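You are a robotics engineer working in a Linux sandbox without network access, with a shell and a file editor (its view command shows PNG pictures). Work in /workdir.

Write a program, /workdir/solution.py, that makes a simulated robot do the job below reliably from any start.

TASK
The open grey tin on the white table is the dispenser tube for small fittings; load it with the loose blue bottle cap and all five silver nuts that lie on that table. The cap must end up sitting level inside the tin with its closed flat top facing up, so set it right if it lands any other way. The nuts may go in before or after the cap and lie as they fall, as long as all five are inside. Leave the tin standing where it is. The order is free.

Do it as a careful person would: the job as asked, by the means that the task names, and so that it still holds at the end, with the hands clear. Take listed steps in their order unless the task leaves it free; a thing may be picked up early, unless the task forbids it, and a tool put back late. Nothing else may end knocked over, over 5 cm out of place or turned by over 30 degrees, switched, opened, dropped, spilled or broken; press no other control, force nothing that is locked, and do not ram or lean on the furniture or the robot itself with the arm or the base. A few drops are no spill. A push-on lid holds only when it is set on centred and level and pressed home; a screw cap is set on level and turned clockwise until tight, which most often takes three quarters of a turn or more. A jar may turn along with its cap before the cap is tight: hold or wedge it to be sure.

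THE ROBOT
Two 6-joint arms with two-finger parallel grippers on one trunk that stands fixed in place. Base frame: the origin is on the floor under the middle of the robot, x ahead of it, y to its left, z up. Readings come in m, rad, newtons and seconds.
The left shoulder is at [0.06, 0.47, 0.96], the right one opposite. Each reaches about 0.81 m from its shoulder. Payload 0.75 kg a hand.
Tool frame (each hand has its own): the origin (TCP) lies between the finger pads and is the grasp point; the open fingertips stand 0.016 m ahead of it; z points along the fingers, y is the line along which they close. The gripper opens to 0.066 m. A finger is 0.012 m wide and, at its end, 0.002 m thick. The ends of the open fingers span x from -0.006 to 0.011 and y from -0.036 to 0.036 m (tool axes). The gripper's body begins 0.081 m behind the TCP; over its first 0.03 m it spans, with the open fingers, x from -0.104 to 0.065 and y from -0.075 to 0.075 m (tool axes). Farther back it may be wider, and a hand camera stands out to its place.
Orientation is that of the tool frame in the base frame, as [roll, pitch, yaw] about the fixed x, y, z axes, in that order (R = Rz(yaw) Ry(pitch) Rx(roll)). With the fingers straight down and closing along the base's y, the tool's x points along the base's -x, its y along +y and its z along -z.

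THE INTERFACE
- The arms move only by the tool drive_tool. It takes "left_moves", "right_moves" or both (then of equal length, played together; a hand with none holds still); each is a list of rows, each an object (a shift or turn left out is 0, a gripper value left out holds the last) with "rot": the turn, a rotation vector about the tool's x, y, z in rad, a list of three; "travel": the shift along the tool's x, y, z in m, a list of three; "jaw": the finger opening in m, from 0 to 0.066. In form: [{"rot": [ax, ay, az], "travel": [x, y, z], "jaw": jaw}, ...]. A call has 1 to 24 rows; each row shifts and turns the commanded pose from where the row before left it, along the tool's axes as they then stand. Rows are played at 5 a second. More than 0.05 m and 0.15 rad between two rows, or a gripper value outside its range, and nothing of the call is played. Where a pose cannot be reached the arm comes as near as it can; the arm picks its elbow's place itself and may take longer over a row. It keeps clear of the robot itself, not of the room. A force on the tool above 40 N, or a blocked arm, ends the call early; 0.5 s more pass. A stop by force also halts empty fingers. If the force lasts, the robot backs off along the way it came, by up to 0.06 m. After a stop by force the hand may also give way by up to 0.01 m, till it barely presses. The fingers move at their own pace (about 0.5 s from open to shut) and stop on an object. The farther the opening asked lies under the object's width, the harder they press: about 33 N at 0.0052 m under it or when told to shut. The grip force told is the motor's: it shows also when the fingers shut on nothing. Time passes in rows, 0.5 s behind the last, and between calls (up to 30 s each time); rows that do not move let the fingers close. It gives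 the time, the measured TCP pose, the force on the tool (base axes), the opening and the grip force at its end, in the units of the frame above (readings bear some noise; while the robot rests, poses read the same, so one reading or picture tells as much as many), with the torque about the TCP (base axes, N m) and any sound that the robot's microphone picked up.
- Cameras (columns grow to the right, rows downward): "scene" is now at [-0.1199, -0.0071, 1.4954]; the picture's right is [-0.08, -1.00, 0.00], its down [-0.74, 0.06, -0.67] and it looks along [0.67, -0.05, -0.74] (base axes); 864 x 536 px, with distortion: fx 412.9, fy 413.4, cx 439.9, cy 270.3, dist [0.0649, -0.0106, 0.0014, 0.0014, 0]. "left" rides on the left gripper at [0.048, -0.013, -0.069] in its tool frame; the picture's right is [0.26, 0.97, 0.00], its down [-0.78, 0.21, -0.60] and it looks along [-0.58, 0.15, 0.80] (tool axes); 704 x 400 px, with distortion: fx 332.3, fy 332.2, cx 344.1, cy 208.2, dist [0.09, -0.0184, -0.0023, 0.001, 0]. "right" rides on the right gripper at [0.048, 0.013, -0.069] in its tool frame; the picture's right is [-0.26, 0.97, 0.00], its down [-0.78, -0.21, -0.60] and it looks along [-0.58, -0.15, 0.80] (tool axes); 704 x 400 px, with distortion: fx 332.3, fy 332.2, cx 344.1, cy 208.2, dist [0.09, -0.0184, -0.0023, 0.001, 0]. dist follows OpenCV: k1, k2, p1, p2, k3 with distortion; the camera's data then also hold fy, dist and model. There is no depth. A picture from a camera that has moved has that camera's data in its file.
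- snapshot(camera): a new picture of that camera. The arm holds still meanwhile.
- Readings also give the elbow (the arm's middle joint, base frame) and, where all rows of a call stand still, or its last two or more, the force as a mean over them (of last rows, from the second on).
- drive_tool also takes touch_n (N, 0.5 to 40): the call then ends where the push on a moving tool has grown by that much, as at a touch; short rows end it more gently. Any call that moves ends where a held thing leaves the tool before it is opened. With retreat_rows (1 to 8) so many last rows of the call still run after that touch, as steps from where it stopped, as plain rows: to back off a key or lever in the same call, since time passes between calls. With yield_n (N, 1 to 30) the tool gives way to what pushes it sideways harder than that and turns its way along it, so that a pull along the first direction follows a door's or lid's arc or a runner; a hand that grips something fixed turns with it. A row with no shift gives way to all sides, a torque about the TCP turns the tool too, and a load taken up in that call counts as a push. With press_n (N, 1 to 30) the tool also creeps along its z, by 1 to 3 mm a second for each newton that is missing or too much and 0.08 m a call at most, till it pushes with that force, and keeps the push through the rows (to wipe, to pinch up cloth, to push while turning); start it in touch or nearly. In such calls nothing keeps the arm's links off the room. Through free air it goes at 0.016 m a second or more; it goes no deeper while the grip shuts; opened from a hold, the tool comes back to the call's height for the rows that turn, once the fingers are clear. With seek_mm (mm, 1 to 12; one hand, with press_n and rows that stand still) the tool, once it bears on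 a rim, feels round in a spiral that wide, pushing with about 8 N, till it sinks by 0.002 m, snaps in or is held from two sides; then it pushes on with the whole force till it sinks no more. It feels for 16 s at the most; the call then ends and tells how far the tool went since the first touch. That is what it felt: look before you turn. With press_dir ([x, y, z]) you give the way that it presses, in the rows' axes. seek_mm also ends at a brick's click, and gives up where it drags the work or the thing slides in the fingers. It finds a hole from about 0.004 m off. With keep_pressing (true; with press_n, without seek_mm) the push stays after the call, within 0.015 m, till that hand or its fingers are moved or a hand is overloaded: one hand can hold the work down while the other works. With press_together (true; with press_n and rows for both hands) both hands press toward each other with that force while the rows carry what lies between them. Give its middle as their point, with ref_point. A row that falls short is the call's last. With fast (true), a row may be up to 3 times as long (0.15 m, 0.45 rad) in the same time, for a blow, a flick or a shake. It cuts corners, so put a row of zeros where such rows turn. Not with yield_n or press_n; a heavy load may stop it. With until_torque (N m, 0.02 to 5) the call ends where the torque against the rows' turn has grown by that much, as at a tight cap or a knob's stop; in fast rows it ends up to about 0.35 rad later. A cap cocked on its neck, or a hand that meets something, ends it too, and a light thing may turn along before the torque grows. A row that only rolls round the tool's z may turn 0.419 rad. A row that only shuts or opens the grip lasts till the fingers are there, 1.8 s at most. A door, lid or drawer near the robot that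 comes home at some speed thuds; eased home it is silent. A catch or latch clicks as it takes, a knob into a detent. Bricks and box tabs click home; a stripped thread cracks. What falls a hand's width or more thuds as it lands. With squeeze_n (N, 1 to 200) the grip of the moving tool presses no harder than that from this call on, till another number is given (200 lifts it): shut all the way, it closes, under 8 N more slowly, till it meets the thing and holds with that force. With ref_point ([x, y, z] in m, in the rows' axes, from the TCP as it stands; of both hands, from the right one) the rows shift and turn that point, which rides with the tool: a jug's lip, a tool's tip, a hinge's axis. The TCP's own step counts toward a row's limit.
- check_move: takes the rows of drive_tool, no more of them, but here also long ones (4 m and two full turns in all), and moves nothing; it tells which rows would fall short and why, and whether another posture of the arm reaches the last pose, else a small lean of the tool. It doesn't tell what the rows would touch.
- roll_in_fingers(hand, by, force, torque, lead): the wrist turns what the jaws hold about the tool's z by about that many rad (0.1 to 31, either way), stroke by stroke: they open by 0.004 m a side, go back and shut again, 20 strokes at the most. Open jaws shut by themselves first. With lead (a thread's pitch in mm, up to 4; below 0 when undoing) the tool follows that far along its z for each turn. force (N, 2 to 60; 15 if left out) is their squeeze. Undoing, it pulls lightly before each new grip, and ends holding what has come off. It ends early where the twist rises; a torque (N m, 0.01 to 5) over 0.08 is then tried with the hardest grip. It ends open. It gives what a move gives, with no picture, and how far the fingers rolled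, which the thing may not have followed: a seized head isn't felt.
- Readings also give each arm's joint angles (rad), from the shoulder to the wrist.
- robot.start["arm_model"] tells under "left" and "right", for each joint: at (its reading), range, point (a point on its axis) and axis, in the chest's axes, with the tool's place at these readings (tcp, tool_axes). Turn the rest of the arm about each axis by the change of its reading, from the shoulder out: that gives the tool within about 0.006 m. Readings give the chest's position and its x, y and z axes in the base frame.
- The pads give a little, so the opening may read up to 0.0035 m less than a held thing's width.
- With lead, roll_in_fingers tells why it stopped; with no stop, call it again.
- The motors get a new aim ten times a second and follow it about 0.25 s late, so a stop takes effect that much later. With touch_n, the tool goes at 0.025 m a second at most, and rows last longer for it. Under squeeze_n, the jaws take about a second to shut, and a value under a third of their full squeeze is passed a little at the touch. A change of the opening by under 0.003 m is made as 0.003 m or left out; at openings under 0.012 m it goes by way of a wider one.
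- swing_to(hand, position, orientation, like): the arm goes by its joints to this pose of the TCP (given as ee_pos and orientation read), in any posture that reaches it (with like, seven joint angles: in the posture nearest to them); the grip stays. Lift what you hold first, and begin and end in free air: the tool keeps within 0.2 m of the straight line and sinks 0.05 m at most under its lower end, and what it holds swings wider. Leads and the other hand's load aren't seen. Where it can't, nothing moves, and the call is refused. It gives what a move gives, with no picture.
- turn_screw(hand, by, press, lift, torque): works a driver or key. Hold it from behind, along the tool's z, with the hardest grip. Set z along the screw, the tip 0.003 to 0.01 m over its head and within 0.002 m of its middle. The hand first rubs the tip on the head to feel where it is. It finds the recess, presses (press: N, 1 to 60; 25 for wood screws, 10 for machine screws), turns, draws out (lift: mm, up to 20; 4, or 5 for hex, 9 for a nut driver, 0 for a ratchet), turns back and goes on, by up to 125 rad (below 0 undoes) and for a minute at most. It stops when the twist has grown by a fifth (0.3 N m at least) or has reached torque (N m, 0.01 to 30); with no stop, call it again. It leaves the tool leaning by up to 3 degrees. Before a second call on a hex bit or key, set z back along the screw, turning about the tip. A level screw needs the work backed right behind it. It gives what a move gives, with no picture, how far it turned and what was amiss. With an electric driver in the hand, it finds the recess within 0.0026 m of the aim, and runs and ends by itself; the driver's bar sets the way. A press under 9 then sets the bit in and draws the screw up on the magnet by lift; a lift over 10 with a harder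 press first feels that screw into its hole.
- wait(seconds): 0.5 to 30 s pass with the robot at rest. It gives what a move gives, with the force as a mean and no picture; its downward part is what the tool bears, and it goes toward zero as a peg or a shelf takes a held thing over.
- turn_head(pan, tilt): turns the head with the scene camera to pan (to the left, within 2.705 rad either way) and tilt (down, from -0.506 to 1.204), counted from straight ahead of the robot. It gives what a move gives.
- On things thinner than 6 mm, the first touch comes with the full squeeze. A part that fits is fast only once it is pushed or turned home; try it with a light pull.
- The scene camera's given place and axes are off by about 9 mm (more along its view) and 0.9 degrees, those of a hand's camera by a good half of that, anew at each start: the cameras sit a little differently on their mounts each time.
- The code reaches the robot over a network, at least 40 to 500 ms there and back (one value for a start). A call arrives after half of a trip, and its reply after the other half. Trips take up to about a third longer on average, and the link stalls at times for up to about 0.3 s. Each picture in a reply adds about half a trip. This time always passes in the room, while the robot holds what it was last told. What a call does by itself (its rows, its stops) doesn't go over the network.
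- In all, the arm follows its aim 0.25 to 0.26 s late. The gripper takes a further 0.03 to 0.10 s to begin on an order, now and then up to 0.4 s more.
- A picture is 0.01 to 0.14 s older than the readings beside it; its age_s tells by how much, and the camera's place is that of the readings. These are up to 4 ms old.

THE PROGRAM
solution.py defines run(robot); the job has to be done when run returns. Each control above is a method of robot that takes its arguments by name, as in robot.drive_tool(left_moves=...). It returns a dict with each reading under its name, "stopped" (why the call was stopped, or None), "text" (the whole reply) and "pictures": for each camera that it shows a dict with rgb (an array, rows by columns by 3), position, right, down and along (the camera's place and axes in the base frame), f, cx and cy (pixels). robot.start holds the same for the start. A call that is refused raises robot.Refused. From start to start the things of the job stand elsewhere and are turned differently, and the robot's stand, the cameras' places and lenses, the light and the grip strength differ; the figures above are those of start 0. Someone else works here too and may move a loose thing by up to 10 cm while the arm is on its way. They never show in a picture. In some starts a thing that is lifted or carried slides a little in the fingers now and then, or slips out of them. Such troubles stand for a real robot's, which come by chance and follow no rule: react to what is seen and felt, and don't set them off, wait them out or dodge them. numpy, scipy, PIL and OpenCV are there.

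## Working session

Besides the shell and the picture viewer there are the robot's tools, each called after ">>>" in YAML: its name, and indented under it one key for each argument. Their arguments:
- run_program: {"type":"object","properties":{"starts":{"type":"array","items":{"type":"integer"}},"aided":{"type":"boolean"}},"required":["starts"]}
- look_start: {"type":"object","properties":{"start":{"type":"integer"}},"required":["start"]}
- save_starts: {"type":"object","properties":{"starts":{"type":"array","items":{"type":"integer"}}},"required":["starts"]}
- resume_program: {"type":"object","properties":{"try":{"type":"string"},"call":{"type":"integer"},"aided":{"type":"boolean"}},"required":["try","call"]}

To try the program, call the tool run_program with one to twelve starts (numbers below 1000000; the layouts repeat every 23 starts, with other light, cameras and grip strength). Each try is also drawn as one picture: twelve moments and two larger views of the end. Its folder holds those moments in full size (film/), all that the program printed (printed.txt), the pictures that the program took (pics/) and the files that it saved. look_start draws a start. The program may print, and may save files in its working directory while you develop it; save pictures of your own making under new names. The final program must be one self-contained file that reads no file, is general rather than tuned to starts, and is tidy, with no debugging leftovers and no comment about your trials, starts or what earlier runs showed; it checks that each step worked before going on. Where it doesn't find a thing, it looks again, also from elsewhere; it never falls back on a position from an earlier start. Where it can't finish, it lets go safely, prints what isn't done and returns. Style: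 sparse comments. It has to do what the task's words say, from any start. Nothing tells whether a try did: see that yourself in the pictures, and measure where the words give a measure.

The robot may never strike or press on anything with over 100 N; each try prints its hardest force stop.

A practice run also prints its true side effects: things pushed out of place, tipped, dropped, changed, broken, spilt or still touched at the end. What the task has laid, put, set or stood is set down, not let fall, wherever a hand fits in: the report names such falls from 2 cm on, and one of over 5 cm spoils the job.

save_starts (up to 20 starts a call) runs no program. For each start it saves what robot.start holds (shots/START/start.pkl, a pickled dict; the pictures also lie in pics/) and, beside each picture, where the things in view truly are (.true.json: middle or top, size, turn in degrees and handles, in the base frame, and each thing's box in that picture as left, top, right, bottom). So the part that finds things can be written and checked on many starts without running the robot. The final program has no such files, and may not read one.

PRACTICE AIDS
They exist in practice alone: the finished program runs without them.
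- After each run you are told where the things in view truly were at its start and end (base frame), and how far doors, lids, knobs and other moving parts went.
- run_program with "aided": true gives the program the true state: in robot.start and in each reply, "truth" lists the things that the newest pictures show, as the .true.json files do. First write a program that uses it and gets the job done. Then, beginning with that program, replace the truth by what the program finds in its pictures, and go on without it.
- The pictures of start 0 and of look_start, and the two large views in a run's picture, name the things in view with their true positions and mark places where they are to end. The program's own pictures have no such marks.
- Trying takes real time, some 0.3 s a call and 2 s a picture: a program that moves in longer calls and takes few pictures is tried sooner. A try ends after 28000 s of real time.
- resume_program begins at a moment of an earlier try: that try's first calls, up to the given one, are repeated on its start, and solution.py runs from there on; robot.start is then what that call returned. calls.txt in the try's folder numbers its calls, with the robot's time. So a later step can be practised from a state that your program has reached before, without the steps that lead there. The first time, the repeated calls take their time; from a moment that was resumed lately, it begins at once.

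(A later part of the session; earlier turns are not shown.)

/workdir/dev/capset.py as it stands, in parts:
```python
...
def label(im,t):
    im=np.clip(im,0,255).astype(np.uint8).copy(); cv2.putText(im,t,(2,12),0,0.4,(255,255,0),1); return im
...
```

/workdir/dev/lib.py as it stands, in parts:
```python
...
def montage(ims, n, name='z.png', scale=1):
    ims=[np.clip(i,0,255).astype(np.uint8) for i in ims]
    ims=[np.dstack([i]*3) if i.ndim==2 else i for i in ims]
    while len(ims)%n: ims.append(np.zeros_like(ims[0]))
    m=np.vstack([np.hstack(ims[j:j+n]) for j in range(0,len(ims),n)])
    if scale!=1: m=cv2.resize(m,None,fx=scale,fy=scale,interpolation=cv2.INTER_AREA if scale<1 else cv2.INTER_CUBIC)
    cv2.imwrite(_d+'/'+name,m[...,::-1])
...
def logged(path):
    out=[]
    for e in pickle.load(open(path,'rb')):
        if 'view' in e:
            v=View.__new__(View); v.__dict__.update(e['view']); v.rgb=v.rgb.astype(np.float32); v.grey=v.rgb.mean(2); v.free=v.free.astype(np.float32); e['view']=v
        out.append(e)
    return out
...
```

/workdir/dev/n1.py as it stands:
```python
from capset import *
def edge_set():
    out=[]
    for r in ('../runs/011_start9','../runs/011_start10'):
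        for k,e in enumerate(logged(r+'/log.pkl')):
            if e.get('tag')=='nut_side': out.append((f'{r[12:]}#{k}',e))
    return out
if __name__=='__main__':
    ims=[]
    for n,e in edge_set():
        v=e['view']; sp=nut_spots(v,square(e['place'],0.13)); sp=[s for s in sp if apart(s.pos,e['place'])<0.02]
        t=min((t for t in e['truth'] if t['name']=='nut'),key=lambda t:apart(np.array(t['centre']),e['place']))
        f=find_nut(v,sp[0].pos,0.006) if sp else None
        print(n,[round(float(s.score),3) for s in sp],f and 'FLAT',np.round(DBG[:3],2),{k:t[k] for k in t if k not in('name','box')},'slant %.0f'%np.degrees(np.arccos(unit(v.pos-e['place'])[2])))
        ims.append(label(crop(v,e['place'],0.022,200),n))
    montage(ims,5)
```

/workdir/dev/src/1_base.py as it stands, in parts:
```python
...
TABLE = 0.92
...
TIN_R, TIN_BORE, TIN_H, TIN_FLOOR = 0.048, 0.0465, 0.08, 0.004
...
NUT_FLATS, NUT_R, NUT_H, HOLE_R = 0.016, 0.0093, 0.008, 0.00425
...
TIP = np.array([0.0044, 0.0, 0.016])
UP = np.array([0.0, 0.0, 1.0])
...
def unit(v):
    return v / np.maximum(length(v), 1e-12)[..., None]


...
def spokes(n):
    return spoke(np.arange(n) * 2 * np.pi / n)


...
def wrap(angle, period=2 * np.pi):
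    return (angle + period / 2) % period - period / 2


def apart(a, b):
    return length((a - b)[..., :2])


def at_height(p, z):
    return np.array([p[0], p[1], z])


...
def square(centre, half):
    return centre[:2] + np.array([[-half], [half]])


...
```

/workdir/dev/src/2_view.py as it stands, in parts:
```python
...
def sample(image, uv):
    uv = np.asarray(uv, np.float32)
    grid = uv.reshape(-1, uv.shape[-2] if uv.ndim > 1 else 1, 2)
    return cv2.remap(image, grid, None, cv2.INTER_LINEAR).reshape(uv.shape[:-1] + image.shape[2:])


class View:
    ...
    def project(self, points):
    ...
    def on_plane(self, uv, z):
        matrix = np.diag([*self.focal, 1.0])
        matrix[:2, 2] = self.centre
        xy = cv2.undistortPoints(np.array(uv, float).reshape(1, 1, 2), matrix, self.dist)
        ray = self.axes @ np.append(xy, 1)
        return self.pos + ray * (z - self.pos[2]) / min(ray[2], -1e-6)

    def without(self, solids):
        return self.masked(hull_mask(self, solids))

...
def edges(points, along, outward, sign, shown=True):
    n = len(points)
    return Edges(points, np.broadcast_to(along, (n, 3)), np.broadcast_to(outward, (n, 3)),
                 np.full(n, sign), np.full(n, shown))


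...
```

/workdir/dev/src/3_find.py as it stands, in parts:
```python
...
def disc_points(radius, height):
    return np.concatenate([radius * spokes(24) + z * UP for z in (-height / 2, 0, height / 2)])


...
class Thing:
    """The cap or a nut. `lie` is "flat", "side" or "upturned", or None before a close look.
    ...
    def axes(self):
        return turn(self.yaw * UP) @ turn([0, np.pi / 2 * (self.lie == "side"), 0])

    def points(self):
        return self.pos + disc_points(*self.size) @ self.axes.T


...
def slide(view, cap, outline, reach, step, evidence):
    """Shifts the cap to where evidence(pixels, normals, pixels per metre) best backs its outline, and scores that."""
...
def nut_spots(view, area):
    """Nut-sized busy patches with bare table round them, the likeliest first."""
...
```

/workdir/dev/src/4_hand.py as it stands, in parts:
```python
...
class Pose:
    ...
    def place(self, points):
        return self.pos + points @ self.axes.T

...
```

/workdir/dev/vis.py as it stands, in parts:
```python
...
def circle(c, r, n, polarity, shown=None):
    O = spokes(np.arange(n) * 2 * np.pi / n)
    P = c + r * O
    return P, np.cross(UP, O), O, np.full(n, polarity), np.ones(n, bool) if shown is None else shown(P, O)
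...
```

View /workdir/dev/z.png

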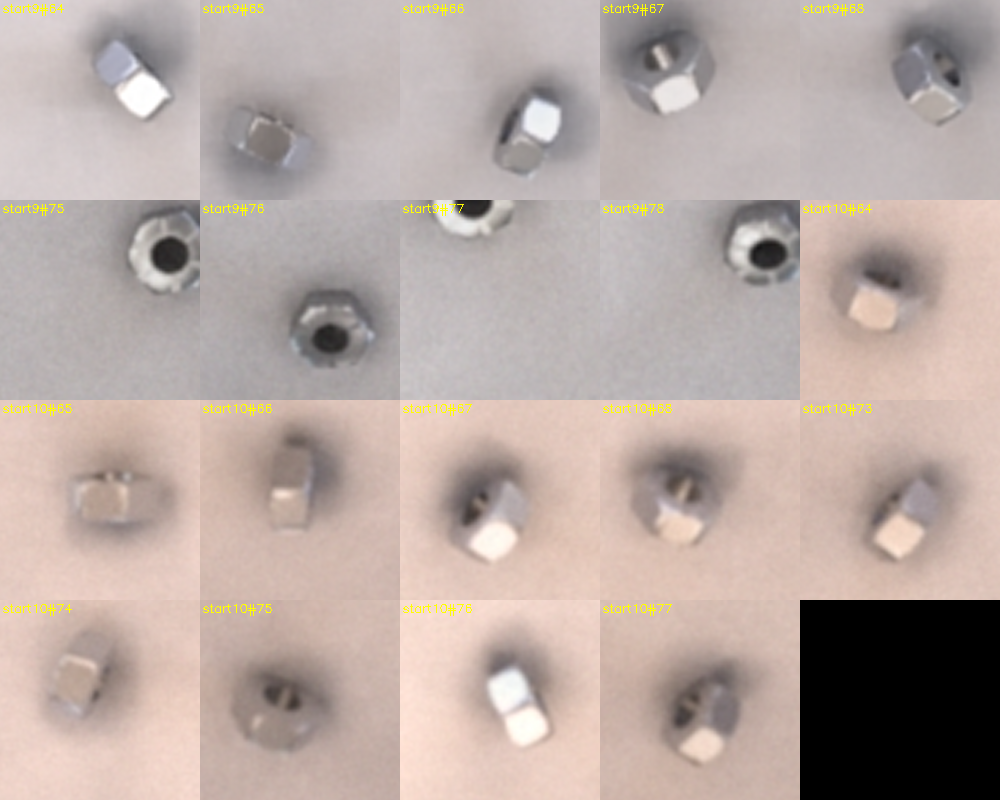

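```bash
cd /workdir/dev; grep -h "^survey" ../runs/011_start9/log.txt ../runs/011_start10/log.txt | tail -n 12 | sed 's/array//g' | cut -c1-420; cat > n2.py <<'EOF'
from n1 import *
import time
def grain_of(view, noise):
    image = np.log(view.rgb[..., ::2] + 15)
    dy, dx = np.gradient(cv2.GaussianBlur(image, (0, 0), 1.0) - cv2.GaussianBlur(image, (0, 0), 5), axis=(0, 1))
    xx, xy, yy = (cv2.GaussianBlur(d.sum(2), (0, 0), 0.8) for d in (dx * dx, dx * dy, dy * dy))
    return np.dstack([xx - yy, 2 * xy]) / (xx + yy + noise**2)[..., None]
def nut_wires(eye, nut):
    axis = nut.axes[:, 2] * np.sign(nut.axes[:, 2] @ (eye - nut.pos))
    flats = spokes(6) @ nut.axes.T
    lit = flats @ (eye - nut.pos) > NUT_FLATS / 2
    facing = axis @ unit(eye - nut.pos) > 0.12
    rim = spokes(16) @ nut.axes.T
    outline = edges(nut.pos + NUT_H / 2 * axis + HOLE_R * rim, np.cross(axis, rim), rim, 0, axis @ unit(eye - nut.pos) > 0.3)
    steps = np.linspace(-0.3, 0.3, 4)[:, None]
    for k, flat in enumerate(flats):
        middle, along = nut.pos + NUT_FLATS / 2 * flat, np.cross(nut.axes[:, 2], flat)
        outline += edges(middle + NUT_H / 2 * axis + steps * NUT_R * along, along, axis, 0, lit[k] or facing)
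        outline += edges(middle - NUT_H / 2 * axis + steps * NUT_R * along, along, -axis, 0, lit[k])
        outline += edges(middle + NUT_R / 2 * along + steps * NUT_H * axis, axis, along, 0, lit[k] or lit[(k + 1) % 6])
    return outline
def edge_nut(view, grain, guess, reach):
    def ev(uv, normal, scale):
        return (sample(grain, uv) * np.stack([normal[:, 0] ** 2 - normal[:, 1] ** 2, 2 * normal.prod(1)], 1)).sum(2)
    nuts=[Thing('nut',at_height(guess,TABLE+NUT_FLATS/2),'side',y) for y in np.radians(np.arange(0,180,10))]
    return max((slide(view,n,nut_wires(view.pos,n),reach,0.0007,ev) for n in nuts),key=lambda n:n.score)
if __name__=='__main__':
  for noise in (0.02,0.01):
    ims=[]; print('noise',noise)
    for n,e in edge_set():
        v=e['view']; t0=time.time()
        t=min((t for t in e['truth'] if t['name']=='nut'),key=lambda t:apart(np.array(t['centre']),e['place']))
        if t['tilt']!=90: continue
        nut=edge_nut(v,grain_of(v,noise),e['place'],0.016)
        print('%.2f/%.0f'%(nut.score,wrap(np.degrees(nut.yaw)-t['yaw'],180)),end=' ')
        im=cv2.resize(np.clip(v.rgb,0,255).astype(np.uint8),None,fx=3,fy=3); o=nut_wires(v.pos,nut)
        for p in v.project(o.points[o.shown]): cv2.circle(im,tuple(int(round(x*3+1)) for x in p),1,(255,0,0),-1)
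        u=(v.project(nut.pos)*3).astype(int); ims.append(label(im[u[1]-80:u[1]+80,u[0]-80:u[0]+80],n))
    print()
    F=[]
    for r in sorted(glob.glob('../runs/010_start*')):
        for k,e in enumerate(logged(r+'/log.pkl')):
            if e['tag']!='inspect' or e['truth'] is None: continue
            v=e['view'].without([e['tin']+TIN_H/2*UP+disc_points(TIN_R,TIN_H)]); c=v.on_plane(v.project(Pose(**e['pose']).place(TIP)),TABLE); g=None
            for s in nut_spots(v,square(c,0.13)):
                if any(t['name']=='nut' and apart(np.array(t['centre']),s.pos)<0.025 for t in e['truth']): continue
                if g is None: g=grain_of(v,noise)
                F.append((round(float(edge_nut(v,g,s.pos,0.008).score),2),round(float(s.score),3),r[-7:],k,s.pos[:2].round(2).tolist()))
    print(len(F),sorted(F)[::-1][:10])
  montage(ims,8)
EOF
python n2.py
```

```text
survey [0.354 0.004 0.92 ] [('nut', ([0.329, 0.098]), 0.078), ('nut', ([ 0.368, -0.113]), 0.066), ('nut', ([ 0.491, -0.165]), 0.051), ('nut', ([0.509, 0.172]), 0.043), ('nut', ([ 0.414, -0.258]), 0.042), ('nut', ([ 0.655, -0.479]), 0.008), ('nut', ([ 0.662, -0.361]), 0.006), ('cap', ([0.445, 0.126]), 0.847)] 65
survey [0.354 0.004 0.92 ] [('nut', ([0.33 , 0.098]), 0.079), ('nut', ([ 0.37 , -0.113]), 0.065), ('nut', ([0.51 , 0.173]), 0.057), ('nut', ([ 0.493, -0.166]), 0.051), ('nut', ([ 0.415, -0.259]), 0.043), ('nut', ([ 0.657, -0.48 ]), 0.01), ('nut', ([ 0.664, -0.362]), 0.007)] 87
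survey [0.354 0.004 0.92 ] [('nut', ([ 0.339, -0.154]), 0.069), ('nut', ([ 0.493, -0.166]), 0.051), ('nut', ([0.51 , 0.173]), 0.051), ('nut', ([ 0.415, -0.258]), 0.049), ('nut', ([0.393, 0.198]), 0.021), ('nut', ([ 0.657, -0.48 ]), 0.01), ('nut', ([ 0.664, -0.361]), 0.006)] 80
survey [ 0.394 -0.139  0.92 ] [('nut', ([ 0.356, -0.029]), 0.107), ('nut', ([ 0.288, -0.011]), 0.106), ('nut', ([ 0.332, -0.296]), 0.096), ('nut', ([ 0.299, -0.173]), 0.09), ('nut', ([ 0.349, -0.249]), 0.084), ('nut', ([0.37 , 0.304]), 0.025), ('nut', ([0.711, 0.074]), 0.01), ('cap', ([0.428, 0.027]), 0.862)] 86
survey [ 0.394 -0.139  0.92 ] [('nut', ([ 0.288, -0.011]), 0.119), ('nut', ([ 0.357, -0.029]), 0.108), ('nut', ([ 0.333, -0.296]), 0.096), ('nut', ([ 0.3  , -0.173]), 0.09), ('nut', ([ 0.35 , -0.249]), 0.087), ('nut', ([0.371, 0.304]), 0.025), ('nut', ([0.713, 0.074]), 0.008)] 122
survey [ 0.394 -0.139  0.92 ] [('nut', ([ 0.333, -0.296]), 0.095), ('nut', ([ 0.3  , -0.173]), 0.09), ('nut', ([ 0.35 , -0.249]), 0.078), ('nut', ([0.371, 0.304]), 0.025), ('nut', ([ 0.475, -0.332]), 0.023), ('nut', ([0.712, 0.074]), 0.016), ('nut', ([ 0.51 , -0.448]), 0.006)] 101
noise 0.02
0.71/89 0.35/89 0.65/89 0.69/-1 0.47/89 0.50/-85 0.35/85 0.54/85 0.54/85 0.37/-85 0.65/87 0.34/87 0.36/7 0.75/87 0.56/87 
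87 [(0.59, 0.01, '_start7', 68, [0.86, 0.31]), (0.54, 0.018, 'start10', 33, [0.25, -0.38]), (0.51, 0.026, 'start16', 13, [0.35, -0.28]), (0.51, 0.012, '_start7', 72, [0.86, 0.31]), (0.47, 0.036, '_start7', 15, [0.25, -0.3]), (0.47, 0.019, 'start16', 38, [0.73, -0.44]), (0.47, 0.004, '_start7', 77, [0.32, 0.36]), (0.45, 0.012, '_start7', 76, [0.85, 0.31]), (0.44, 0.02, '_start7', 76, [0.85, 0.27]), (0.44, 0.012, '_start7', 79, [0.86, 0.31])]
noise 0.01
0.74/89 0.43/89 0.67/89 0.72/-1 0.51/89 0.56/85 0.43/85 0.61/85 0.59/85 0.43/-85 0.70/87 0.42/87 0.41/7 0.78/87 0.60/87 
87 [(0.65, 0.01, '_start7', 68, [0.86, 0.31]), (0.56, 0.012, '_start7', 72, [0.86, 0.31]), (0.54, 0.018, 'start10', 33, [0.25, -0.38]), (0.52, 0.026, 'start16', 13, [0.35, -0.28]), (0.51, 0.004, '_start7', 77, [0.32, 0.36]), (0.5, 0.036, '_start7', 15, [0.25, -0.3]), (0.5, 0.02, '_start7', 76, [0.85, 0.27]), (0.49, 0.019, 'start16', 38, [0.73, -0.44]), (0.49, 0.012, '_start7', 76, [0.85, 0.31]), (0.48, 0.012, '_start7', 79, [0.86, 0.31])]
```

View /workdir/dev/z.png

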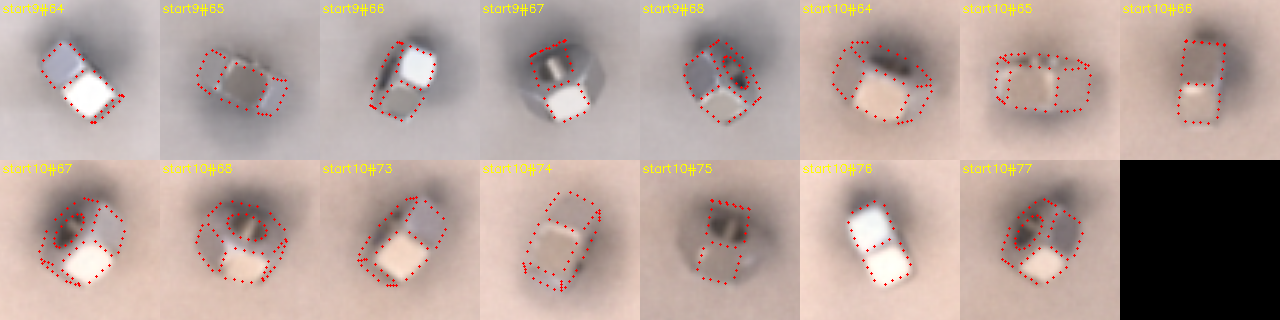

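```bash
cd /workdir/dev; grep -h -B3 -A2 unsettled ../runs/01[01]_start*/log.txt | cut -c1-330 | head -70; grep -h "^  at" ../runs/010*/log.txt | awk '{print}' | python -c "
import sys,re,numpy as np
A=np.array([[float(x) for x in re.findall(r'-?\d+\.?\d*(?:e-?\d+)?',l)[:3]] for l in sys.stdin]); print(len(A),A.mean(0),A.std(0),np.sort(np.linalg.norm(A,axis=1))[-6:])"
```

```text
  at [ 0.866 -0.717  0.925]
  grip 0.0454
  set down [ 0.474 -0.319  0.944]
  unsettled right [[-0.3, 0.0, -2.2], [-0.2, -0.2, -2.1], [-0.1, -0.6, -2.0], [-0.2, -0.5, -2.0]] [0.112 0.753 0.985 0.559 1.758 0.949] [0.115 0.733 0.984 0.541 1.754 0.948] [0.112 0.75  0.987 0.558 1.757 0.952]
   top [ 0.66  -0.751  0.002]
    cap side 0.98 0.88 84
--
  at [0.633 0.636 0.889] 0.0124
  grip 0.0046
  set down [ 0.474 -0.319  0.934]
  unsettled right [[-0.2, 2.4, 0.2], [-0.2, -2.0, 0.8], [0.4, -2.2, 1.0], [1.1, -1.8, 1.1]] [ 0.431  1.004  1.236 -0.243  1.367  0.136] [ 0.431  1.023  1.241 -0.255  1.365  0.137] [ 0.429  1.005  1.235 -0.248  1.367  0.133]
   top [-0.001  0.007 -1.   ]
    cap flat 0.94 0.98 94
--
  grip 0.0457
  deliver left height 31 lean 15
  align left [-1.996  1.198  0.   ] dz -1.9 [-0.062 -0.027  0.   ]
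  unsettled left [[0.5, -0.4, -7.4], [1.1, 0.5, -3.4], [0.1, 0.4, 3.8], [-0.8, -0.5, 0.9]] [-1.02   0.846  0.753  0.035  1.449 -0.009] [-1.018  0.88   0.74   0.026  1.449 -0.006] [-1.02   0.851  0.759  0.03   1.442 -0.009]
  at [-1.193  0.618  0.408] 0.0455
  align left [ 1.199 -1.227  0.   ] dz 2.1 [-0.001 -0.007  0.   ]
--
inspect right [ 0.37  -0.113] [('nut', 'flat', array([ 0.372, -0.11 ]), 0.9)]
EXP nut flat right (np.float64(-29.999999999999996), False)
  refine [7.359 3.795 0.   ] dz -9.2 0.90 flat
  unsettled right [[-0.3, 0.4, 2.4], [2.1, 0.3, 4.0], [-1.2, -2.0, -1.5], [2.7, 2.1, 2.6]] [0.581 0.977 1.274 0.61  1.376 1.388] [0.582 1.002 1.276 0.604 1.372 1.394] [0.58  0.974 1.263 0.614 1.375 1.39 ]
  refine [-0.712 -0.185  0.   ] dz -0.6 0.93 flat
  at [-0.521  0.45  -1.188]
74 [0.12141892 0.05336486 0.04904054] [0.65922454 0.68522278 1.16503009] [1.8621501  1.87825078 1.9193762  1.93379963 1.98461558 7.18879037]
```

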